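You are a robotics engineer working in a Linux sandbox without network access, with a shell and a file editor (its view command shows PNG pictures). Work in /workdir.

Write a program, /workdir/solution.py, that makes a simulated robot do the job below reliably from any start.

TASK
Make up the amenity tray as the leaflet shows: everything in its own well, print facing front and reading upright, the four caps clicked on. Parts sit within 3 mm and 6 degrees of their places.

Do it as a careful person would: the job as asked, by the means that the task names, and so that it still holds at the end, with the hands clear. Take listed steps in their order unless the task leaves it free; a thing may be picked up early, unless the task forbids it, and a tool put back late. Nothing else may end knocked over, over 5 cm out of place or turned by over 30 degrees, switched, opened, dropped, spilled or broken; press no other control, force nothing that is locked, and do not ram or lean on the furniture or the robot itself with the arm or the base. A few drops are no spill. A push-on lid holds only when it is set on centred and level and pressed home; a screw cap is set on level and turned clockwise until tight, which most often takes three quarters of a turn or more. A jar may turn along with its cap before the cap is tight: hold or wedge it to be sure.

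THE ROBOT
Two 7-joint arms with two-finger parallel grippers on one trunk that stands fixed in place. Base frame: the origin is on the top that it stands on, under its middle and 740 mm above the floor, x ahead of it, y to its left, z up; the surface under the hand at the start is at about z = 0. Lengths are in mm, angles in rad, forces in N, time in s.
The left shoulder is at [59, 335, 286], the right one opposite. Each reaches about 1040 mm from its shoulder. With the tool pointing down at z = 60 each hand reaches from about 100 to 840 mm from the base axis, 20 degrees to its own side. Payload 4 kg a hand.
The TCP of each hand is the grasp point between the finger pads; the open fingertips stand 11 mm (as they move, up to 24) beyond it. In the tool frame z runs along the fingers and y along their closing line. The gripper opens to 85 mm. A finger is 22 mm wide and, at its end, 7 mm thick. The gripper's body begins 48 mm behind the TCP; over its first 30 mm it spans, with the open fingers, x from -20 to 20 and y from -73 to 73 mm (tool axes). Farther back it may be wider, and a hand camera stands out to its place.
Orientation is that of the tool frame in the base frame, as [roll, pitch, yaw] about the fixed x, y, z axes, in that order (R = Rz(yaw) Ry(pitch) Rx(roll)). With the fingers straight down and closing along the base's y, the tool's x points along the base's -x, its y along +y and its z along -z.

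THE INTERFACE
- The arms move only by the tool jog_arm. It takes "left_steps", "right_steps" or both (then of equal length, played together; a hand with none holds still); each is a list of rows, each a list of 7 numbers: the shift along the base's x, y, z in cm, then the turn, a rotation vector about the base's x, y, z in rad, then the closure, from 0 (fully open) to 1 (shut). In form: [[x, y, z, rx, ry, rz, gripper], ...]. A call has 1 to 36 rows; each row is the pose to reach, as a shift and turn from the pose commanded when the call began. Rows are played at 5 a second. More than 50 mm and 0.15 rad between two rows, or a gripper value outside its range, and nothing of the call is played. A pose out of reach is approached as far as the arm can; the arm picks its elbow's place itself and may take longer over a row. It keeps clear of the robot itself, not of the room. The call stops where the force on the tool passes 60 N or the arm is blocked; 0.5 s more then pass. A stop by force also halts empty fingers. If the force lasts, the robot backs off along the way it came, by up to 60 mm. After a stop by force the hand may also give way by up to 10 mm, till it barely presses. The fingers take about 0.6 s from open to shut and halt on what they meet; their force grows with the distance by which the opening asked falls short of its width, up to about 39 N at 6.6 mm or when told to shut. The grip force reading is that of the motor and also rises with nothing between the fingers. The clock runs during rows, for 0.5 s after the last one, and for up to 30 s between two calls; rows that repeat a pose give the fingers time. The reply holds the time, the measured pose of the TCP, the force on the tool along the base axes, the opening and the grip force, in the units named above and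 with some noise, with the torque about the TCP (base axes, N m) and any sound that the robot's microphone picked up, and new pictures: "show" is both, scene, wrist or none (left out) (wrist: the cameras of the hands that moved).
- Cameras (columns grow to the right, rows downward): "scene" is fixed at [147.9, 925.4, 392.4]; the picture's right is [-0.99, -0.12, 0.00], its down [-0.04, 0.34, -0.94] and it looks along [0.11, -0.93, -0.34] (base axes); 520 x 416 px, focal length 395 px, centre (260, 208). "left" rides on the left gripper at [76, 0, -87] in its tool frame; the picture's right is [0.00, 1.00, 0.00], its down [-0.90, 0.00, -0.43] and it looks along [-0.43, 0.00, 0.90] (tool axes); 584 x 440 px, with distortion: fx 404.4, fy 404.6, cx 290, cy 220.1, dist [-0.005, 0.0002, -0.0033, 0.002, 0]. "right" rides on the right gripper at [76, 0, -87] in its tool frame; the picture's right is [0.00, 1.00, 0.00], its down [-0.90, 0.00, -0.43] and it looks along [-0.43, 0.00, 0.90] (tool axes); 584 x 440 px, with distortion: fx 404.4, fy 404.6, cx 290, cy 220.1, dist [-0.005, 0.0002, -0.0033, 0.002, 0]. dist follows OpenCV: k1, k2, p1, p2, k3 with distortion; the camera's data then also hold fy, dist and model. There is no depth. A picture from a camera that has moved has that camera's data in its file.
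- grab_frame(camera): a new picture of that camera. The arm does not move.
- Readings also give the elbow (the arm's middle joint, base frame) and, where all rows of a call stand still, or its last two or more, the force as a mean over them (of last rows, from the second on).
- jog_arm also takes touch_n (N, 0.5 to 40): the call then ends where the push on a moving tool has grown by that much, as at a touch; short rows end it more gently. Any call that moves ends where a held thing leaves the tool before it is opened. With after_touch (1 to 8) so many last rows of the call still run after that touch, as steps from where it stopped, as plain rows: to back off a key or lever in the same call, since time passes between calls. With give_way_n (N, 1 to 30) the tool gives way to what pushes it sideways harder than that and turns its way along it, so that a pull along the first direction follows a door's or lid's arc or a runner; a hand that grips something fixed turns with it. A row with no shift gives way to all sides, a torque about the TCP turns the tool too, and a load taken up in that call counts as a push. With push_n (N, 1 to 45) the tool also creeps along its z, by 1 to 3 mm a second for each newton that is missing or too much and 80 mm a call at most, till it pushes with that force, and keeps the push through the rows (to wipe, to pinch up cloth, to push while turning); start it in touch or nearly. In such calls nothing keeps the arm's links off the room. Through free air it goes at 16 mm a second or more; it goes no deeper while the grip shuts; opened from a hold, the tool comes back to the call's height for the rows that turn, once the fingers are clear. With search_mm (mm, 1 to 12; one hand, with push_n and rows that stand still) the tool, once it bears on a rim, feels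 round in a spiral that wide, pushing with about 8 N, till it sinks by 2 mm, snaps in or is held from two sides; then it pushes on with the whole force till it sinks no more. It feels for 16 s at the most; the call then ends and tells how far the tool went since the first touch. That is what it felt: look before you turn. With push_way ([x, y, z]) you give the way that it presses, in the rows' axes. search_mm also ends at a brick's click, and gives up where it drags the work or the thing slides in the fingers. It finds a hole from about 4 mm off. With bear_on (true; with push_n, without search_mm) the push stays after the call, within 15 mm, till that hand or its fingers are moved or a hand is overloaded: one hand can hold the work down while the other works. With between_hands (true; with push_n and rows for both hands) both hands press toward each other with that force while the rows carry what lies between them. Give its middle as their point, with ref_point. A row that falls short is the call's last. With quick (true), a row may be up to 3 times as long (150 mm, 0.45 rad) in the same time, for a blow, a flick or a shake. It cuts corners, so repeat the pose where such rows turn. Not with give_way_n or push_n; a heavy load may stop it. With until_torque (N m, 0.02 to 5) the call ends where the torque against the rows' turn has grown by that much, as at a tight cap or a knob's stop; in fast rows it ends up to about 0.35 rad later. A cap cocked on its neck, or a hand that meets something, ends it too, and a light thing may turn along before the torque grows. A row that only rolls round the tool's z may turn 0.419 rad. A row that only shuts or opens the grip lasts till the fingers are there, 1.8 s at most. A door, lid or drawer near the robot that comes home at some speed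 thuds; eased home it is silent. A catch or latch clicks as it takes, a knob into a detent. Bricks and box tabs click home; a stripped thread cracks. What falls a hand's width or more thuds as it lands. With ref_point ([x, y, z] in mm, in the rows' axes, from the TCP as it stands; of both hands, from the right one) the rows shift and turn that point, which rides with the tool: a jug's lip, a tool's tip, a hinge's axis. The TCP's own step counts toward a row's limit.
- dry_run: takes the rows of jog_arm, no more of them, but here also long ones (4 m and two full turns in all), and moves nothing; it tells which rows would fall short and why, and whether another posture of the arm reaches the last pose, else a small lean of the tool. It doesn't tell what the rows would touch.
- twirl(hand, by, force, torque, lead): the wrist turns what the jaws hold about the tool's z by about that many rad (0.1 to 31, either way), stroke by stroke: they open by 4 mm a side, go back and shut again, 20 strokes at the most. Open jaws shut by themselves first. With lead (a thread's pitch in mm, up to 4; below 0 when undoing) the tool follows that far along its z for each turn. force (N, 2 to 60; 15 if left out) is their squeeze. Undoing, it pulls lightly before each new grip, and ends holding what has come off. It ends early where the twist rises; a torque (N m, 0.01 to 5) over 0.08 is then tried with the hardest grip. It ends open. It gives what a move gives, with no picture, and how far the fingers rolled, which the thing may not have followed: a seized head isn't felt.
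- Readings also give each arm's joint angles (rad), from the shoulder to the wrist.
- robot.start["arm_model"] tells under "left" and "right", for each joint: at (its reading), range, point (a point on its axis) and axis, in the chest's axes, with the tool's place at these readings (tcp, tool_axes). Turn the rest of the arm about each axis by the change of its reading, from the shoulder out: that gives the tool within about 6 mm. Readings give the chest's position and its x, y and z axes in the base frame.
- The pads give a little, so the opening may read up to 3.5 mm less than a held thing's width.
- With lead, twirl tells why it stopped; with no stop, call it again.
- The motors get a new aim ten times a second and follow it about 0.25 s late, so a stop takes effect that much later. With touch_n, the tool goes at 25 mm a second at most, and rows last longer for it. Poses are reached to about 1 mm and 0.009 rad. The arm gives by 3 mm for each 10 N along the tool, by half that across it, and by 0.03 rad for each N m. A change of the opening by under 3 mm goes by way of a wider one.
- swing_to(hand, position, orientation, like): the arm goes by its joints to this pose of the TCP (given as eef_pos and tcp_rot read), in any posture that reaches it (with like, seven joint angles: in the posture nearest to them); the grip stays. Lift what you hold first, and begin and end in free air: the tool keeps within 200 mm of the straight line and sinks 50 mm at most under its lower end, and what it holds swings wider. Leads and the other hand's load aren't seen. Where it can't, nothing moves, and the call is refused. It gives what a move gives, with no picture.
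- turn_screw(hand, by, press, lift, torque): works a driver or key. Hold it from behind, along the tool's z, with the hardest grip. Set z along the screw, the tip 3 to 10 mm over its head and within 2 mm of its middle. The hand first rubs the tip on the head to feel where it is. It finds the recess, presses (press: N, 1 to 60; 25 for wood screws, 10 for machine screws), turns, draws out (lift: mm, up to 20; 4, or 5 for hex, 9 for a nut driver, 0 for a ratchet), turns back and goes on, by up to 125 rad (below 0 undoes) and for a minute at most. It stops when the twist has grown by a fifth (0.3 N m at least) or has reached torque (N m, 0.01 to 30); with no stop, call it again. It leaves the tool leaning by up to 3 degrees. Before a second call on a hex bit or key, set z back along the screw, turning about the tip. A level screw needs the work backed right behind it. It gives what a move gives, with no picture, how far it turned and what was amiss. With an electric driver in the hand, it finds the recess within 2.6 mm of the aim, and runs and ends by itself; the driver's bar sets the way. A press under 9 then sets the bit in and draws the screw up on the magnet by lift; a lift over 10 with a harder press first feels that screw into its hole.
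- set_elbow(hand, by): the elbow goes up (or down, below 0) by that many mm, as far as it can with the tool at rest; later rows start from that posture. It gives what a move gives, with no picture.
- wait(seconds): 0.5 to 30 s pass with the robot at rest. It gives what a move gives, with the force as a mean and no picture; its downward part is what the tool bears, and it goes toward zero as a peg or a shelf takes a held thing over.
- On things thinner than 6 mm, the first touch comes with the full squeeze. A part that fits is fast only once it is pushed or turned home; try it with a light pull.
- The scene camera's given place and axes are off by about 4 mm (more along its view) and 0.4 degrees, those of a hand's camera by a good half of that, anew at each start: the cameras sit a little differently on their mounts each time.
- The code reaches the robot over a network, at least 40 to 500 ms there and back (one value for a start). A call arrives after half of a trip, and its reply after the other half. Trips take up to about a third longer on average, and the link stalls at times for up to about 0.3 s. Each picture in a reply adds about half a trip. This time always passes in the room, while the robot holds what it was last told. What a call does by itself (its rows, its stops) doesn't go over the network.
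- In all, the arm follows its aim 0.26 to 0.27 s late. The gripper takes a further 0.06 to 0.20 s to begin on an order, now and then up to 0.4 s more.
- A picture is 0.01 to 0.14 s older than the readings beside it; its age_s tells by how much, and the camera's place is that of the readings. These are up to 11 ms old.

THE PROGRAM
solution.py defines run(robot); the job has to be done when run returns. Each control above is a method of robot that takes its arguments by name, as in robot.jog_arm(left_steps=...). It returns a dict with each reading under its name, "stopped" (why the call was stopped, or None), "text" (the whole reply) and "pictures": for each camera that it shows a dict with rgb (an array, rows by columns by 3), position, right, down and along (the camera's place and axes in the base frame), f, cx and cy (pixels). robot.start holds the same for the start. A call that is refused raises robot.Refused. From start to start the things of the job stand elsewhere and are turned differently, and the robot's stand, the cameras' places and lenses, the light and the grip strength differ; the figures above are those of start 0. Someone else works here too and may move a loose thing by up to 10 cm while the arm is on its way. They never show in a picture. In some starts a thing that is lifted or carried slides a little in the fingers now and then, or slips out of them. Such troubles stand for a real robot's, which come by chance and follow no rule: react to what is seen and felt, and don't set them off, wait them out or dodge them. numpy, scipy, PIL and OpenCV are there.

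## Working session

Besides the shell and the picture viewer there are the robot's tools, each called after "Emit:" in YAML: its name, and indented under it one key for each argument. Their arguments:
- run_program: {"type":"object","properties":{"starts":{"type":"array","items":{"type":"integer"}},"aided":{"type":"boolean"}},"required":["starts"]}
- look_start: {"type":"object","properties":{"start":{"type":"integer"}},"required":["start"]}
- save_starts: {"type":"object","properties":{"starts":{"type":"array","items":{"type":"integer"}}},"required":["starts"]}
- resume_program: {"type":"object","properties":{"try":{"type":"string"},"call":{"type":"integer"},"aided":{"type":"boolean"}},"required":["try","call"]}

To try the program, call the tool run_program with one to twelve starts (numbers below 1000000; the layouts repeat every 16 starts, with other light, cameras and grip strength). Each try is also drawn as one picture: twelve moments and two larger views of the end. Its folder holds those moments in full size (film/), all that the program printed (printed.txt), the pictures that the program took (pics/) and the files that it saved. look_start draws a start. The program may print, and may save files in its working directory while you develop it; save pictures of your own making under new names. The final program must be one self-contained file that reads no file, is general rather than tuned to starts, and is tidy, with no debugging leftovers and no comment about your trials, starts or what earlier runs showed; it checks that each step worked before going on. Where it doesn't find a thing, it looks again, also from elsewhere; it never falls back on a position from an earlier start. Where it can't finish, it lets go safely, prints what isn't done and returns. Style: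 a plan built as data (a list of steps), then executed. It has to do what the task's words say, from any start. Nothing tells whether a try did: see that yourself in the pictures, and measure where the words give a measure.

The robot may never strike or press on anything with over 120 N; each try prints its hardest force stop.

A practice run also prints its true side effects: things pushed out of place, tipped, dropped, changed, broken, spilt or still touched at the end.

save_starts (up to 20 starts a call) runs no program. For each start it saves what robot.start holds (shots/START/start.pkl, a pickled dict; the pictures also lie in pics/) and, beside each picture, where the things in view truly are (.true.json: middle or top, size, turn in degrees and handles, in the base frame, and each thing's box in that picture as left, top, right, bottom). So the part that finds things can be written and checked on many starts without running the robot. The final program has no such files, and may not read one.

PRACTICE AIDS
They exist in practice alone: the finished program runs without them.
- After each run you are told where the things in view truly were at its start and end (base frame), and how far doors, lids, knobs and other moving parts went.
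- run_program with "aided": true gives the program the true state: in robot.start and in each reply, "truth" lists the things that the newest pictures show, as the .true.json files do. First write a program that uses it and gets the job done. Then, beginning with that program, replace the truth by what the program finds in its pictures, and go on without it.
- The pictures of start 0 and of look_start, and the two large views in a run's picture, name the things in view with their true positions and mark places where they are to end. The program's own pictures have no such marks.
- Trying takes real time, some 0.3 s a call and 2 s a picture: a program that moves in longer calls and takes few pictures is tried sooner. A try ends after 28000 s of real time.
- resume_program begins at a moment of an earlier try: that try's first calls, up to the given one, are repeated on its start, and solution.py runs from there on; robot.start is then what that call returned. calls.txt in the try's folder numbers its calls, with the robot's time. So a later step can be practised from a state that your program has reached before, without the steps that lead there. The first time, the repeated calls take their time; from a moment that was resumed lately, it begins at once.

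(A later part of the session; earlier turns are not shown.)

```bash
cd /workdir && cat src/f_arm.py src/g_plan.py src/h_room.py
```

```text
# ------------------------------------------------------------------ the arms

UPPER_ARM, FOREARM, WRIST_TO_TCP = 421.0, 314.0, 309.5
SHOULDERS = {"left": np.array([60.0, 330.0, 286.0]), "right": np.array([60.0, -330.0, 286.0])}
REST_JOINTS = [-0.8, 0.2, 0.0, 1.6, 0.0, 1.3, 2.0]
ROBOT_BODY = [
    *(cylinder(52, 0, 180, x, y) for x, y, _ in SHOULDERS.values()),
    *(cylinder(72, 180, 345, x, y) for x, y, _ in SHOULDERS.values()),
    cylinder(56, 0, 100),
    Solid(shift(-10, 0, 113), (103, 38, 20)),
    cylinder(26, 0, 900).moved(shift(z=110) @ turn(Y * -0.22)),
]


class Arm:
    """One arm: what it can reach, what it reads, and its moves along lists of poses."""

    def __init__(self, robot, side):
        self.robot, self.side = robot, side
        self.shoulder = SHOULDERS[side]
        self.outward = np.sign(self.shoulder[1])
        self.reply = robot.start
        self.aim = self.pose
        self.opening = FULL_OPENING
        self.lens_fix = np.eye(4)
        self.colour_cast = np.zeros(2)
        self.heard = ""
        self.rest = standing(330, self.outward * 600, self.outward * 1.9, 330) @ DOWN

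    def read(self, name):
        return self.reply[f"{self.side}_{name}"]

    @property
    def pose(self):
        return make_pose(Rotation.from_euler("xyz", self.read("tcp_rot")).as_matrix(), self.read("eef_pos"))

    def posture(self, poses):
        """With the elbow up: the wrist's distance from the shoulder, its bend and its roll."""
        along = poses[..., :3, 2]
        span = poses[..., :3, 3] - along * WRIST_TO_TCP - self.shoulder
        reach, way = length(span), unit(span)
        cosine = np.clip((UPPER_ARM ** 2 + reach ** 2 - FOREARM ** 2) / (2 * UPPER_ARM * reach), -1, 1)[..., None]
        elbow = UPPER_ARM * (way * cosine + unit(Z - way * way[..., 2:]) * np.sqrt(1 - cosine ** 2))
        forearm = unit(span - elbow)
        local = np.einsum("...i,...ij->...j", forearm, poses[..., :3, :3])
        roll = self.outward * np.arctan2(-local[..., 1], local[..., 0])
        return reach, np.arccos(np.clip(local[..., 2], -1, 1)), roll

    def reaches(self, poses):
        reach, bend, _ = self.posture(poses)
        return (reach > 252) & (reach < 715) & (bend > 0.25) & (bend < 1.95)

    def rows(self, poses):
        closure = round(1 - self.opening / FULL_OPENING, 3)
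        rows, last = [], np.zeros(3)
        for pose in poses:
            vector = turn_vector(pose @ inverse(self.aim))
            last = min((vector + unit(vector) * 2 * np.pi * k for k in (0, -1, 1)), key=lambda v: length(v - last))
            rows.append([*np.round((pose - self.aim)[:3, 3] / 10, 2).tolist(), *np.round(last, 4).tolist(), closure])
        return rows

    def could_follow(self, poses, onward=()):
        sparse = [*poses[::-max(3, len(poses) // 30 + 1)][::-1], *onward]
        try:
            return "fall short" not in self.robot.dry_run(**{f"{self.side}_steps": self.rows(sparse)})["text"]
        except self.robot.Refused:
            return False

    def follow(self, poses, **options):
        """Play one row for each pose; the options hold for the last call. Gives why it stopped, or None."""
        poses = list(poses)
        while poses:
            rows = self.rows(poses[:36])
            count = next((i for i, row in enumerate(rows) if length(np.array(row[3:6])) > 3.0), len(rows))
            aim, poses = poses[count - 1], poses[count:]
            try:
                self.reply = self.robot.jog_arm(**{f"{self.side}_steps": rows[:count]}, **({} if poses else options))
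            except self.robot.Refused as refusal:
                raise Trouble(str(refusal)) from refusal
            self.heard += str(self.reply.get("heard") or "")
            miss = max(length((self.pose - aim)[:3, 3]), 100 * angle_between(self.pose, aim))
            self.aim = self.pose if miss > 3 or self.reply["stopped"] else aim
            if miss > 8 or self.reply["stopped"]:
                return self.reply["stopped"] or "the arm fell short"
        return None

    def line(self, goal, step=40.0, **options):
        """Move straight to a pose near by."""
        vector, way = turn_vector(goal @ inverse(self.aim)), (goal - self.aim)[:3, 3]
        count = int(max(length(way) / step, length(vector) / 0.13)) + 1
        return self.follow([make_pose((turn(vector * t) @ self.aim)[:3, :3], self.aim[:3, 3] + way * t)
                            for t in np.arange(1, count + 1) / count], **options)

    def settle(self, goal, points, within):
        """Correct the aim till the readings put these points (tool frame) straight over their places at the goal.

        Every move ends a little off its aim, and a tiny one is ignored; so the hand bobs till one ends well.
        """
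        for count in range(16):
            misses = carry(goal, points) - carry(self.pose, points)
            twist = turn_vector(goal @ inverse(self.pose))
            if length(misses.mean(0)) > 9 or length(twist) > 0.09:
                raise Trouble("the hand did not get where it should be")
            if max(*length(misses * (1, 1, 0.2)), 45 * length(twist)) < within + 0.04 * count:
                return
            pivot, gain = carry(self.aim, points.mean(0)), max(0.8 / (count + 1), 0.25)
            aim = shift(*(pivot + gain * misses.mean(0))) @ turn(gain * twist) @ shift(*-pivot) @ self.aim
            self.follow([shift(z=2) @ aim, aim])

    def sink(self, depth, push, **options):
        """Creep down, which keeps the place across, by about so much or till the tool pushes with this force."""
        self.follow([self.aim] * min(int(depth / (0.37 * push)) + 2, 36), push_n=push, push_way=[0, 0, -1], **options)
        self.aim = self.pose

    def grip(self, opening):
        self.opening = float(np.clip(opening, 0.0, FULL_OPENING))
        self.follow([self.aim] * 2)

    @property
    def grips_something(self):
        return self.read("width") > self.opening + 1.2

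    @property
    def twist(self):
        """How far the upper arm has wound up about its own axis."""
        return abs(self.read("joint angles")[2])

    def unwind(self):
        """Swing to the rest pose, in the posture that leaves the joints most room."""
        with suppress(self.robot.Refused):
            self.reply = self.robot.swing_to(
                hand=self.side, position=self.rest[:3, 3].tolist(), like=REST_JOINTS,
                orientation=Rotation.from_matrix(self.rest[:3, :3]).as_euler("xyz").tolist())
            self.aim = self.pose

    def route(self, stops, winding=0, swung=False, step=46):
        """Poses through the stops, straight or swung round the shoulder, with so many extra full turns."""
        def numbers(pose):
            offset, yaw = pose[:3, 3] - self.shoulder, yaw_of(pose @ DOWN)
            bearing = np.arctan2(offset[1], offset[0]) if swung else 0.0
            lean = turn_vector(turn(Z * -bearing) @ pose @ DOWN @ turn(Z * (bearing - yaw)))
            return np.r_[carry(turn(Z * -bearing), offset), lean, bearing, yaw]

        def pose_at(n):
            return shift(*self.shoulder) @ turn(Z * n[6]) @ nudge(n[:6]) @ turn(Z * (n[7] - n[6])) @ DOWN

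        knots, poses = [numbers(stop) for stop in stops], [stops[0]]
        for a, b in zip(knots, knots[1:]):
            d = b - a
            d[7] = wrap(d[7]) + winding * 2 * np.pi
            far = length(d[:3]) + abs(d[6]) * max(a[0], b[0])
            angle = abs(d[7]) + length(d[3:6]) + abs(d[6]) * max(length(a[3:6]), length(b[3:6]))
            count = int(np.ceil(max(far / step, angle / 0.14) - 1e-3))
            poses += [pose_at(a + d * (i + 1) / count) for i in range(count)]
        return np.array(poses)

    def roll_needed(self, poses):
        """The farthest that the last joint would have to go on this route."""
        roll = np.unwrap(self.posture(poses)[2])
        if np.allclose(poses[0], self.aim):
            roll += 2 * np.pi * np.round((self.read("joint angles")[6] - roll[0]) / (2 * np.pi))
        return max(abs(roll[-1]), np.max(np.abs(roll)) - 0.8)


# ------------------------------------------------------------------ planning moves

CRUISE = 108.0  # above everything that stands on the table or the tray
LANE, STANDOFF, LIFT = 380.0, 75.0, 26.0
PICK_PLAY, RELEASE_PLAY = 16, 7


def looking_at(point, heading, slant, distance, roll=0.0):
    """The tool's pose that has the point in the free middle of the hand's picture, seen so far off the vertical."""
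    eye = shift(*point) @ turn(Z * heading) @ turn(Y * -slant) @ shift(z=distance) @ turn(Z * roll)
    return eye @ turn(Y * 0.36) @ DOWN @ shift(*-CAMERA)


@dataclass
class Hold:
    """A way to take a part to a target: the tool's pose in the part's frame at either end."""
    arm: Arm
    width: float
    first: np.ndarray
    last: np.ndarray  # differs from the first by a turn that the part's symmetry allows
    target: np.ndarray


def stance_cost(arm, tool, opening, solids, ground):
    """How awkward it is to come to this pose and to leave it again; infinite if it can't be done."""
    if tool[2, 2] > -0.24 or abs(tool[2, 1]) > 0.6:
        return np.inf
    sweep = np.array([tool @ shift(z=-back) for back in (0, 20, 45, STANDOFF)] + [shift(z=up) @ tool for up in (30, 100)])
    points, radii = hand_balls(min(opening, FULL_OPENING))
    if not arm.reaches(sweep).all() or clearance(carry(tool, points), radii, ground) < 1.2:
        return np.inf
    gap = clearance(carry(sweep, points), radii, solids, 12.0)
    if gap < 2:
        return np.inf
    reach, bend, roll = arm.posture(tool)
    lean = lean_of(tool @ DOWN)
    return ((12 - gap) ** 2 / 12 + 4 * lean + 20 * max(lean - 0.8, 0) + 4 * max(abs(roll) - 2.6, 0)
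            + 5 * max(0.5 - bend, 0) + max(reach - 620, 285 - reach, 0) / 15)


def drawn_up(kind, grasp, width, pose):
    """The grasp, drawn up the part as far as keeps the fingertips clear of what the part lies on."""
    points, radii = hand_balls(width)
    lack = kind.shape.foot(pose) + 1.3 - carry(pose @ grasp, points[radii == 0])[:, 2].min()
    up = pose[2, :3] - grasp[:3, 1] * (pose[2, :3] @ grasp[:3, 1])
    return shift(*up * max(lack, 0) / max(up @ up, 0.1)) @ grasp


def choose_hold(arms, part, targets, solids, ground):
    """The least awkward hold that takes the part to one of the targets (pairs of cost and pose), or None."""
    kind = part.kind

    def easiest(arm, pose, grasp, opening, shunned=()):
        count = kind.turns if abs(pose[2, 2]) > 0.99 else 1
        twins = [turn(Z * 2 * np.pi * i / count) for i in range(count)]
        costs = [stance_cost(arm, pose @ twin @ grasp, opening, solids, ground) for twin in twins]
        costs = [cost + 0.1 * angle_between(pose @ twin @ grasp, arm.aim)
                 + sum(1 + 8 * np.exp(-(angle_between(twin @ grasp, hold.first) / 0.5) ** 2)
                       for hold in shunned if hold.arm is arm) if cost < np.inf else cost
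                 for cost, twin in zip(costs, twins)]
        return min(costs), twins[np.argmin(costs)]

    picks = []
    for (reluctance, width, grasp), arm in itertools.product(kind.grasps, arms):
        grasp = drawn_up(kind, grasp, width, part.pose)
        cost, twin = easiest(arm, part.pose, grasp, width + PICK_PLAY, part.failed_holds)
        picks.append((reluctance + cost + max(-arm.outward * part.middle[1], 0) / 100, arm, width, grasp, twin))
    best, lowest = None, np.inf
    for (extra, target), (cost, arm, width, grasp, twin) in itertools.product(targets, sorted(picks, key=lambda p: p[0])):
        if cost + extra < lowest:
            grasp = drawn_up(kind, grasp, width, target)
            more, last_twin = easiest(arm, target, grasp, width + RELEASE_PLAY)
            if (cost + extra + more < lowest
                    and stance_cost(arm, part.pose @ twin @ grasp, width + PICK_PLAY, solids, ground) < np.inf):
                best, lowest = Hold(arm, width, twin @ grasp, last_twin @ grasp, target), cost + extra + more
    return best


def clear_routes(arm, start, goal, solids, load=()):
    """Lists of poses that take the hand, and the edges of its load, clear of everything to the goal."""
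    points, radii = hand_balls(round(max(arm.opening, arm.read("width"))))
    points, radii = np.vstack([points, *load]), np.r_[radii, np.zeros(len(load))]

    def is_clear(poses, ends, margin):
        needed = min(clearance(carry(poses[ends], points), radii, solids, 16.0) - 1, margin)
        return arm.reaches(poses[2:]).all() and clearance(carry(poses, points), radii, solids, 16.0) >= needed

    def exits(pose, level, margin):
        """Ways up to a level and, if need be, aside and on to the open lane down the middle of the table."""
        for share, aside in itertools.product((0, 0.5, 1), (0, 90, -90)):
            for back in (0, STANDOFF):
                drawn = pose @ shift(z=-back)
                up = shift(z=max(level - np.min(carry(drawn, points)[:, 2] - radii), 0)) @ drawn
                across = share * (LANE - carry(up, -120 * Z)[0])
                poses = arm.route([pose, drawn, up, shift(y=aside) @ up, shift(across, aside) @ up])
                if is_clear(poses, [0], margin):
                    yield poses
                    break

    direct = arm.route([start, goal], step=20)
    if len(direct) < 6 and is_clear(direct, [0, -1], 12):
        yield direct
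    for margin, level in itertools.product((12, 1.5), (CRUISE, CRUISE + 70, 290, 380)):
        pairs = itertools.product(exits(start, level, margin), exits(goal, level, margin))
        for (out, back), swung, winding in itertools.product(
                sorted(pairs, key=lambda pair: sum(map(len, pair))), (False, True), (0, -1, 1)):
            across = arm.route([out[-1], back[-1]], winding, swung)
            poses = np.concatenate([out, across[1:], back[::-1][1:]])
            if arm.roll_needed(poses) < 3.3 and is_clear(across, [0, -1], margin):
                yield poses


# ------------------------------------------------------------------ what is known of the room

class Room:
    """Where the tray, the parts and the fixtures are, as the pictures last showed them."""

    def __init__(self, parts):
        self.parts = parts
        self.tray = self.table = self.in_hand = None
        self.fixtures = ROBOT_BODY + [block(600, 2000, 275).moved(shift(x=880))]  # the leaflet is somewhere there
        self.card_block = []
        self.tray_seen_by = {}

    def named(self, name):
        return next((part for part in self.parts if part.name == name), None)

    def goal(self, part):
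        """Where the part is to end: in its well, or on the part that takes it."""
        under = self.named(part.rests_on)
        return self.tray @ part.place if under is None else under.pose @ inverse(under.place) @ part.place

    def obstacles(self, *but):
        return self.fixtures + self.card_block + [s for part in self.parts if part not in but for s in part.solids]

    def solids(self, *but):
        return self.obstacles(*but) + ([] if self.tray is None else [TRAY.moved(self.tray)])

    def mates(self, part):
        """The parts that this one rests on or carries when the tray is made up."""
        return [other for other in self.parts if other.placed and (other.name == part.rests_on or other.rests_on == part.name)]

    def surroundings(self, part):
        """What a hand has to keep away from as it handles a part, and what its fingertips may come close to."""
        mates = self.mates(part)
        return self.obstacles(part, *mates), [TABLE, TRAY.moved(self.tray), *(s for mate in mates for s in mate.solids)]

    def free_spots(self, part):
        """Places on the table with room round them, in easy reach of a hand that also reaches the part's goal."""
        spots = np.array([spot for spot in MAP_CELLS[::8, ::8].reshape(-1, 3) if self.on_table(spot, 100) and spot[0] > 180])
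        strays = [cylinder(120, 0, 90, *other.last_place[:2]) for other in self.parts
                  if other.pose is None and other.last_place is not None]
        room = np.min([solid.distance(spots + 5 * Z) for solid in self.solids(part) + strays], 0)
        goal = carry(self.tray, part.place[:3, 3])
        strain = np.min([np.abs(length((spots - shoulder)[:, :2]) - 430) + 5 * max(length((goal - shoulder)[:2]) - 620, 0)
                         for shoulder in SHOULDERS.values()], 0)
        cost = strain + 0.4 * length(spots - part.middle) - 3 * np.minimum(room, 150)
        cost[room < part.kind.shape.size.max() / 2 + 30] = np.inf
        for _ in range(4):
            spot = spots[np.argmin(cost)]
            if cost.min() < np.inf:
                yield spot
            cost[length(spots - spot) < 200] = np.inf

    def stages(self, part):
        """Where the part could be set down for a new hold, as pairs of cost and pose; upright is cheapest."""
        stages = []
        if part.kind is CARD:
            stages = [(14, solid.pose @ standing(0, 0, yaw, CARD_FOOT - solid.pose[2, 3]))
                      for solid in self.card_block for yaw in (0, np.pi)]
        for (number, spot), (holds, rest), yaw in itertools.product(
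                enumerate(self.free_spots(part)), part.kind.rests, np.radians(range(0, 360, 45))):
            if np.abs(rest[:2, :3] @ part.kind.shape.size).min() > 10:
                stages.append((14 + 30 * holds + 2 * number, standing(*spot[:2], yaw) @ rest))
        return sorted(stages, key=lambda stage: stage[0])

    def on_table(self, place, margin):
        return cv2.pointPolygonTest(self.table, (float(place[0]), float(place[1])), True) > margin

    def map_out(self, views):
        """Find the table, the wall behind it, the leaflet and the tray. Tells whether they were all seen."""
        tray, tray_mark = find_tray(views)
        leaflet, leaflet_mark = find_leaflet(views)
        if tray_mark < 0.45 or leaflet_mark < 0.35:
            return False
        self.tray, self.table = tray, find_table(views)
        wall = block(200, 4000, 2000).moved(shift(x=self.table[..., 0].max() + 100))
        self.fixtures = [*ROBOT_BODY, wall, *(solid.moved(leaflet) for solid in LEAFLET_SOLIDS)]
        return True

    def sight_tray(self, views, guess=None, calibrate=False):
        """Measure the tray again. Gives the share of its edges that were found; an even one if too few are in view."""
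        guess = self.tray if guess is None else guess
        if sum(view.sees(carry(guess, TRAY_EDGES[0]), self.obstacles(), 10).sum() for view in views) < 35:
            return 0.5
        tray, share = fit_tray(views, guess, self.obstacles(), calibrate)
        if share > 0.5:
            self.move_tray(tray)
            self.tray_seen_by[views[0].arm] = tray
        return share

    def move_tray(self, tray):
        for part in self.parts:
            if part.placed:
                part.pose = tray @ inverse(self.tray) @ part.pose
        self.tray = tray

    def hand_over(self, arm):
        """The arms' readings differ a little, so each one works with the tray as it last saw it itself."""
        tray = self.tray_seen_by.get(arm)
        if tray is not None and length((tray - self.tray)[:3, 3]) < 7:
            self.move_tray(tray)

    def sight_parts(self, view):
        """Bring the loose parts up to date with a picture."""
        loose = [part for part in self.parts if not part.placed and part is not self.in_hand]
        for sort in dict.fromkeys((part.kind, part.colour) for part in loose):
            self.sight_twins(view, [part for part in loose if (part.kind, part.colour) == sort])

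    def sight_twins(self, view, twins):
        """Look for parts that are alike, both where they were and standing anywhere on the table."""
        like, solids = twins[0], self.solids(*twins)
        found, gone = [], []
        for part in twins:
            part.in_view = False
            share = 0 if part.pose is None else share_in_view(view, part, part.pose, self.obstacles(*twins))
            if share > 0.55:
                pose, mark = sighting(view, part, part.pose, solids, 3.0)
                found.append((pose, mark + (0.5 if part.has_fallen else 0.15)))
                gone += [part] * int(share > 0.9 and mark < 0.4)
        rest = shift(z=CARD_FOOT if like.kind is CARD else 0)
        for guess in glass_guesses(view, 0.0) if like.kind is GLASS else patch_guesses(view, like, rest):
            if (any(twin.pose is None or length(twin.middle - guess[:3, 3]) < 180 for twin in twins)
                    and TRAY.moved(self.tray).distance(guess[:3, 3] + 9 * Z) > 0
                    and self.has_room(like, guess, solids, 8) and share_in_view(view, like, guess, solids) > 0.7):
                found.append(sighting(view, like, guess, solids))
        for pose, mark in sorted(found, key=lambda pair: -pair[1]):
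            if mark >= 1 and twins and self.has_room(like, pose, self.obstacles(*twins, *self.mates(like)), 4):
                middle = carry(pose, like.kind.shape.middle)
                part = min(twins, key=lambda twin: 30 if twin.pose is None else length(twin.middle - middle))
                twins.remove(part)
                self.note(part, pose)
        for part in set(gone) & set(twins):
            part.pose = None

    def has_room(self, part, pose, solids, overlap):
        """Whether the part could be there: over the table, and not inside something else."""
        shape = part.kind.shape
        inner = carry(pose, shape.middle + 0.6 * (shape.points[::3] - shape.middle))
        return self.on_table(inner.mean(0), 0) and clearance(inner, 0, solids) > -overlap

    def note(self, part, pose):
        """Keep a part's new pose; if it was moved, its print has to be read again."""
        if part.pose is not None:
            pose = turned_like(part, pose, part.pose)
        part.print_seen = part.print_seen and part.pose is not None and distance_between(part, pose, part.pose) < 10
        part.pose, part.in_view = pose, True
        part.last_place = part.middle
        if part.kind is CARD and abs(pose[2, 3] - CARD_FOOT) < 0.1 and not part.has_fallen:
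            self.card_block = [CARD_BLOCK.moved(pose @ shift(z=-CARD_FOOT))]
```

```bash
cd /workdir && cat src/i_job.py
```

```text
# ------------------------------------------------------------------ the job

# Where the left hand looks to see its half of the table (x, y, heading, slant); the right one mirrors it.
SURVEY = [(480, 130, 0.0, 0.2), (500, 520, 0.7, 0.2), (320, 440, 1.6, 0.1), (130, 600, 2.8, 0.25), (150, 140, 3.3, 0.3)]
# Looks at the tray that tell how the camera sits on the hand: heading, place along the tray, distance.
CALIBRATION = [(3.9, 0, 340), (3.0, -60, 240), (1.6, 60, 240), (0.6, -60, 330)]
# Where else a part is tried when it has come down on a rim: across the closing line and along it.
PECKS = [(1.3, 0), (-1.3, 0), (0, 1.2), (0, -1.2), (2.5, 0), (-2.5, 0), (1.2, 1.1), (-1.2, -1.1), (1.2, -1.1), (-1.2, 1.1)]
ATTEMPTS = 12


class Job:
    """Carries out the plan, step by step, with one arm at work and the other one parked."""

    def __init__(self, robot, plan):
        self.plan, self.room = plan, Room(plan)
        self.arms = [Arm(robot, side) for side in SHOULDERS]
        self.view = None
        self.held = None  # the pose of the part in the hand, in the tool frame

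    # -------------------------------------------------------------- moving

    def routes(self, arm, start, goal, part=None):
        load = () if part is None else carry(self.held, part.kind.shape.points[::5])
        return clear_routes(arm, start, goal, [TABLE, *self.room.solids(part)], load)

    def has_route(self, arm, start, goal, part=None):
        return next(self.routes(arm, start, goal, part), None) is not None

    def travel(self, arm, goal, look=False, onward=()):
        """Take a hand to a pose by a clear route, such that it can go on from there to the onward poses."""
        def route():
            routes = itertools.islice(self.routes(arm, arm.aim, goal, self.room.in_hand), 0, 15, 3)
            return next((list(poses) for poses in routes if arm.could_follow(poses, onward)), None)

        poses = arm is self.arm and (goal is arm.rest or arm.twist < 2.0) and route()
        if not poses and goal is not arm.rest:
            self.park()
            self.arm = arm
            self.room.hand_over(arm)
            poses = route()
        if not poses:
            raise NoWay(f"the {arm.side} hand has no clear way")
        stopped = arm.follow([*poses, goal, goal], show="wrist") if look else arm.follow(poses)
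        if stopped:
            raise Trouble(stopped)
        if look:
            self.view = View(arm)
        return self.view

    def park(self):
        arm = self.arm
        try:
            self.travel(arm, arm.rest)
        except NoWay:
            arm.line(shift(z=max(arm.rest[2, 3] - arm.aim[2, 3], 0)) @ arm.aim)
        if arm.twist > 0.8 or length((arm.aim - arm.rest)[:3, 3]) > 20:
            arm.unwind()

    # -------------------------------------------------------------- looking

    def picture(self, rows=1):
        self.arm.follow([self.arm.aim] * rows, show="wrist")
        self.view = View(self.arm)
        return self.view

    def look_from(self, point, stances, suits):
        """Look at a point from the first of these tool poses that is free and whose eye suits."""
        solids = [TABLE, *self.room.solids()]
        points, radii = hand_balls(FULL_OPENING)
        ways = ((arm, pose) for pose in stances for arm in sorted(self.arms, key=lambda arm: arm is not self.arm)
                if arm.outward * point[1] > -250 and arm.reaches(pose) and suits(carry(pose, CAMERA))
                and clearance(carry(pose, points), radii, solids) > 20 and self.has_route(arm, arm.rest, pose))
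        for arm, pose in itertools.islice(ways, 6):
            with suppress(NoWay):
                self.room.sight_parts(self.travel(arm, pose, look=True))
                return True
        return False

    def look_at(self, point, heading, distance):
        """Look at a point from above and a little from one side, if a hand can."""
        stances = (looking_at(point, heading + aside, slant, distance + more, roll)
                   for slant, more, aside, roll in itertools.product(
                       (0.45, 0.25, 0.05), (0, 90), (0, 0.5, -0.5), (0, 1.5, -1.5, np.pi)))
        return self.look_from(point, stances, lambda eye: in_sight(eye, point[None], self.room.fixtures).all())

    def can_read(self, part, eye):
        spots = carry(part.pose, part.kind.lettering.spots[::6, ::6])
        return faces_eye(part, part.pose, eye) and in_sight(eye, spots, self.room.solids(part)).mean() > 0.65

    def look_at_print(self, part, off_front=0.0):
        face = part.pose @ part.kind.lettering.face
        front = np.arctan2(face[1, 1] - 3 * face[1, 2], face[0, 1] - 3 * face[0, 2]) + off_front
        stances = (looking_at(face[:3, 3], front + aside, slant, distance, roll)
                   for aside, roll, slant, distance in itertools.product(
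                       (0, 0.35, -0.35, 0.8, -0.8, 2.2, -2.2), (0, 1.2, -1.2, np.pi), (0.7, 0.55, 0.42), (250, 310, 380)))
        return self.look_from(part.middle, stances, lambda eye: self.can_read(part, eye))

    def survey_views(self, distance=510):
        for arm, (x, y, heading, slant) in itertools.product(self.arms, SURVEY):
            with suppress(Trouble):
                yield self.travel(arm, looking_at((x, y * arm.outward, 0), heading * arm.outward, slant, distance), look=True)

    def survey(self):
        """Look over the whole table, calibrate both cameras on the tray, and find the parts."""
        for self.arm in self.arms:
            self.arm.line(shift(z=max(370 - self.arm.aim[2, 3], 0)) @ self.arm.aim)
            self.park()
        for distance in (510, 560, 470):
            views = list(self.survey_views(distance))
            for arm in self.arms:
                arm.colour_cast = colour_cast([view for view in views if view.arm is arm])
            if self.room.map_out(views) and all(self.calibrate(arm) for arm in self.arms[::-1]):
                for view in views:
                    self.room.sight_parts(view)
                return
        raise Trouble("the tray and the leaflet were not both found")

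    def calibrate(self, arm):
        views = []
        for heading, along, distance in CALIBRATION:
            point = carry(self.room.tray, np.array([along * arm.outward, 0, TRAY_TOP]))
            stances = (looking_at(point + Y * arm.outward * nearer, heading * arm.outward, 0.36, distance)
                       for nearer in range(0, 200, 40))
            with suppress(Trouble, StopIteration):
                views.append(self.travel(arm, next(filter(arm.reaches, stances)), look=True))
        return len(views) > 1 and self.room.sight_tray(views, calibrate=True) > 0.6

    def search(self, part):
        """Look for a part from above where it was last seen, then all over the table."""
        if part.last_place is not None:
            for heading in (0.0, 2.1, -2.1):
                if self.look_at(part.last_place, heading, 400) and part.in_view:
                    return
        for view in self.survey_views():
            self.room.sight_parts(view)
            if part.in_view:
                return
        raise Trouble("it is nowhere to be seen")

    def read(self, part):
        """Find out which way the print faces, going round the part if need be."""
        doubts, hidden = lookalikes(part, (0, 120, 240, 60, 180, 300)), []
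        for needed in np.linspace(0.42, 0.28, 9):
            if not doubts:
                break
            part.pose = turned_like(part, part.pose, doubts[0])
            doubts = [pose for pose in doubts if print_normal(part, pose) @ print_normal(part, part.pose) < 0.9]
            if not self.look_at_print(part):
                hidden.append(part.pose)
                continue
            if not part.in_view:
                raise Trouble("it is no longer where it was")
            pose, mark = read_print(self.view, part, self.room.solids(part))
            if mark > needed and faces_eye(part, pose, self.view.eye):
                part.pose, part.print_seen = pose, True
                return
            if mark > 0.25:
                doubts.insert(0, pose)
        if hidden:
            part.pose = turned_like(part, part.pose, hidden[0])
            part.print_seen = not part.kind.shape.round and lean_of(part.pose) < 0.8

    def search_tray(self):
        """Look at the tray from high up, and follow it if it has been moved."""
        room = self.room
        if self.look_at(room.tray[:3, 3], 0.0, 480) and room.sight_tray([self.view]) < 0.65:
            room.sight_tray([self.view], find_tray([self.view])[0])

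    # -------------------------------------------------------------- handling

    def plan_hold(self, part):
        """A hold that takes the part to its goal or, failing that, to where it can be taken anew."""
        room, goal = self.room, self.room.goal(part)
        direct = [(0, goal)] if part.print_seen or not part.kind.lettering else []
        hold = choose_hold(self.arms, part, direct + room.stages(part), *room.surroundings(part))
        if hold is None:
            raise Trouble("no hand can get at it")
        return hold, hold.target is goal

    def pick(self, part, hold):
        """Take hold of the part, once the pictures show that it is still there, and lift it."""
        room, arm, kind = self.room, hold.arm, part.kind
        planned, was_read, tool = part.pose, part.print_seen, part.pose @ hold.first
        self.held = inverse(hold.last)
        if not (self.has_route(arm, arm.rest, tool @ shift(z=-STANDOFF))
                and self.has_route(arm, shift(z=LIFT) @ tool, shift(z=LIFT) @ hold.target @ hold.last, part)):
            raise NoWay(f"the {arm.side} hand would have no clear way with it")
        room.sight_parts(self.travel(arm, tool @ shift(z=-STANDOFF), look=True, onward=[tool]))
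        if not part.in_view or distance_between(part, part.pose, planned) > 10 or part.print_seen != was_read:
            raise Trouble("it is no longer where it was")
        tool = part.pose @ hold.first
        if stance_cost(arm, tool, hold.width + PICK_PLAY, *room.surroundings(part)) == np.inf:
            raise Trouble("something is in the way")
        arm.opening = min(hold.width + PICK_PLAY, FULL_OPENING)
        arm.follow([tool @ shift(z=-STANDOFF)] * 2)
        if arm.line(tool, touch_n=5) and length((arm.pose - tool)[:3, 3]) > 3:
            raise Trouble("the fingers did not get to it")
        arm.settle(tool, Z[None] * fingertip(hold.width), 0.7)
        if fit_resting(self.picture(), part, part.pose, room.solids(part), 1.5)[1] < 0.3:
            raise Trouble("it is not between the fingers")
        off = inverse(arm.pose) @ tool
        arm.grip(hold.width - kind.squeeze)
        if not arm.grips_something or abs(arm.read("width") - hold.width + 0.5) > 3:
            raise Trouble(f"the fingers closed to {arm.read('width')} mm")
        self.held = nudge([off[0, 3], 0, off[2, 3], 0, turn_vector(off)[1], 0]) @ self.held
        room.in_hand = part
        stopped = arm.line(shift(z=LIFT) @ arm.aim, step=10)
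        if stopped:
            raise Trouble(stopped)

    def measure_load(self, part):
        """See how the part now sits in the fingers."""
        view = self.view
        across = view.tool[:3, 1]
        pinch = standing(0, 0, np.arctan2(-across[0], across[1]))
        pinch[:3, 3] = carry(view.tool, Z * (fingertip(view.opening) - part.kind.bite))
        pose, support = fit_part([view], part, view.tool @ self.held, pinch, (0.6, 0.4, 3, 0.003, 0.03, 0.004), [])
        self.held = inverse(view.tool) @ pose

    def set_down(self, part, stage=None):
        """Carry the part over its goal or a stage, lower it till it sits, and let go."""
        arm, room = self.arm, self.room

        def goal(up=0.0):
            return shift(z=up) @ (room.goal(part) if stage is None else stage) @ inverse(self.held)

        for _ in range(3):
            self.travel(arm, goal(LIFT), look=True, onward=[goal()])
            if not arm.grips_something:
                raise Trouble("it has left the fingers")
            self.measure_load(part)
            part.pose = arm.pose @ self.held
            if stage is None and room.sight_tray([self.view]) < 0.3:
                raise Trouble("the tray is not where it was")
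            arm.line(goal(part.kind.sink + 5))
            arm.settle(goal(part.kind.sink + 5), self.held[:3, 3])
            if self.lower(part, goal(), click=part.kind is CAP and stage is None):
                part.pose = goal() @ self.held
                part.last_place = part.middle
                return self.let_go()
            arm.line(shift(z=10) @ arm.aim)
        raise Trouble("it does not go in")

    def lower(self, part, goal, click):
        """Go down to the first touch, feel for the way in if it bears on a rim, and click a cap on."""
        arm = self.arm

        def is_in():
            return (arm.pose @ self.held - goal @ self.held)[2, 3] < 0.45 * part.kind.sink

        arm.heard = ""
        arm.line(shift(z=-4) @ goal, step=2.5, touch_n=3)
        would_tip = part.kind in (BOX, CARD) and arm.opening > 40  # pinched by its edges, it can't be rubbed about
        for ahead, aside in PECKS if would_tip else ():
            if arm.grips_something and not is_in():
                beside = shift(*(np.cross(goal[:3, 1], Z) * ahead + goal[:3, 1] * aside)) @ goal
                arm.line(shift(z=5) @ arm.pose)
                arm.settle(shift(z=(arm.aim - goal)[2, 3]) @ beside, self.held[:3, 3], within=0.4)
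                arm.line(shift(z=-4) @ beside, step=2.5, touch_n=3)
        if arm.grips_something and not is_in() and not would_tip:
            arm.follow([arm.aim] * 3, push_n=8, search_mm=3, push_way=[0, 0, -1])
            if part.kind is BOTTLE and is_in():
                arm.line(arm.pose @ self.held @ turn(Z * yaw_of(goal @ inverse(arm.pose))) @ inverse(self.held))
        for push in (28, 40):
            if click and arm.grips_something and is_in() and "snap" not in arm.heard:
                arm.follow([arm.aim] * 8, push_n=push, push_way=[0, 0, -1])
                arm.aim = arm.pose
        if not arm.grips_something:
            raise Trouble("it has left the fingers")
        return is_in() and ("snap" in arm.heard or not click)

    def let_go(self):
        """Open the fingers a little, draw them back, and look."""
        arm = self.arm
        arm.grip(arm.read("width") + RELEASE_PLAY)
        self.room.in_hand = None
        arm.line(arm.aim @ shift(z=-STANDOFF), step=25)
        arm.opening = FULL_OPENING
        self.picture(rows=3)

    def check(self, part):
        """See that the part sits in its place, with its print to the front; where in doubt, look again."""
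        room, twists, seen = self.room, [], None
        part.placed = True
        for look in range(4):
            part.pose = room.goal(part)
            if look and part.kind.lettering:
                self.look_at_print(part, (0.0, 0.15, -0.15)[look - 1])
            elif look:
                self.look_at(part.middle, 2.1 * look, 270)
            view, others = self.view, room.obstacles(part, *room.mates(part))
            if share_in_view(view, part, part.pose, others) < 0.6 or part.kind.lettering and not self.can_read(part, view.eye):
                continue
            room.sight_tray([view])
            goal = part.pose
            part.pose, mark = sighting(view, part, goal, others if part.kind is CAP else room.solids(part), 1.0)
            if mark < 0.7 or length((part.pose - goal)[:3, 3]) > 3.3:
                continue
            if not part.kind.lettering:
                return
            pose, mark = read_print(view, part, room.solids(part))
            if mark > 0.3:
                twists.append(turn_vector(inverse(goal) @ pose))
                seen = part.pose = make_pose((goal @ turn(np.median(twists, 0)))[:3, :3], pose[:3, 3])
                if np.degrees(angle_between(seen, goal)) < (2.6 if len(twists) == 1 else 3.3):
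                    return
        part.placed = part.in_view = False
        part.pose, part.print_seen = seen, seen is not None
        raise Trouble("it does not sit in its place" if seen is None else "its print is not to the front")

    def recover(self, part):
        """After a trouble, set down what is still held, and get the hand open and clear."""
        room, arm = self.room, self.arm
        if room.in_hand and arm.grips_something:
            part.pose = arm.pose @ self.held
            opening, surroundings = round(arm.read("width")) + RELEASE_PLAY, room.surroundings(part)
            stages = [(cost + stance_cost(arm, stage @ inverse(self.held), opening, *surroundings), stage)
                      for cost, stage in room.stages(part)]
            for cost, stage in sorted(stages, key=lambda pair: pair[0])[:24:4]:
                with suppress(Trouble):
                    if cost < np.inf and room.in_hand and arm.grips_something:
                        self.set_down(part, stage)
                        self.search_tray()
        if room.in_hand:
            part.pose = arm.pose @ self.held
            if arm.grips_something:
                arm.line(shift(z=-part.kind.shape.foot(part.pose) - 4) @ arm.aim, step=12, touch_n=3)
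            part.last_place, part.pose, part.has_fallen = part.middle * (1, 1, 0) + 15 * Z, None, True
        if self.arm.opening < FULL_OPENING:
            self.let_go()

    # -------------------------------------------------------------- the plan

    def attempt(self, part):
        """Find the part and bring it to its place, or at least to where it is easier to take."""
        if part.pose is None or part.failed_holds and not part.in_view:
            self.search(part)
        if part.kind.lettering and not part.print_seen and not (part.kind.shape.round and lean_of(part.pose) > 0.3):
            self.read(part)
        hold, to_goal = self.plan_hold(part)
        part.failed_holds.append(hold)
        self.pick(part, hold)
        self.set_down(part, None if to_goal else hold.target)
        part.failed_holds.clear()
        if to_goal:
            self.check(part)
        else:
            self.room.sight_parts(self.view)

    def do(self, part):
        """One step of the plan, tried till its check holds; a step that is done already is only checked."""
        for _ in range(ATTEMPTS):
            try:
                self.check(part) if part.placed else self.attempt(part)
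            except Trouble as trouble:
                print(f"{part.name}: {trouble}")
                self.recover(part)
            if part.placed:
                return

    def run(self):
        self.survey()
        for part in self.plan + [part for part in self.plan if part.kind is BOTTLE]:
            if part.rests_on == "tray" or self.room.named(part.rests_on).placed:
                self.do(part)
        self.park()


def run(robot):
    plan = make_plan()
    try:
        Job(robot, plan).run()
    except Trouble as trouble:
        print(f"Stopped: {trouble}")
    undone = [part.name for part in plan if not part.placed]
    print(f"Not done: {', '.join(undone)}." if undone else "The tray is made up.")
```

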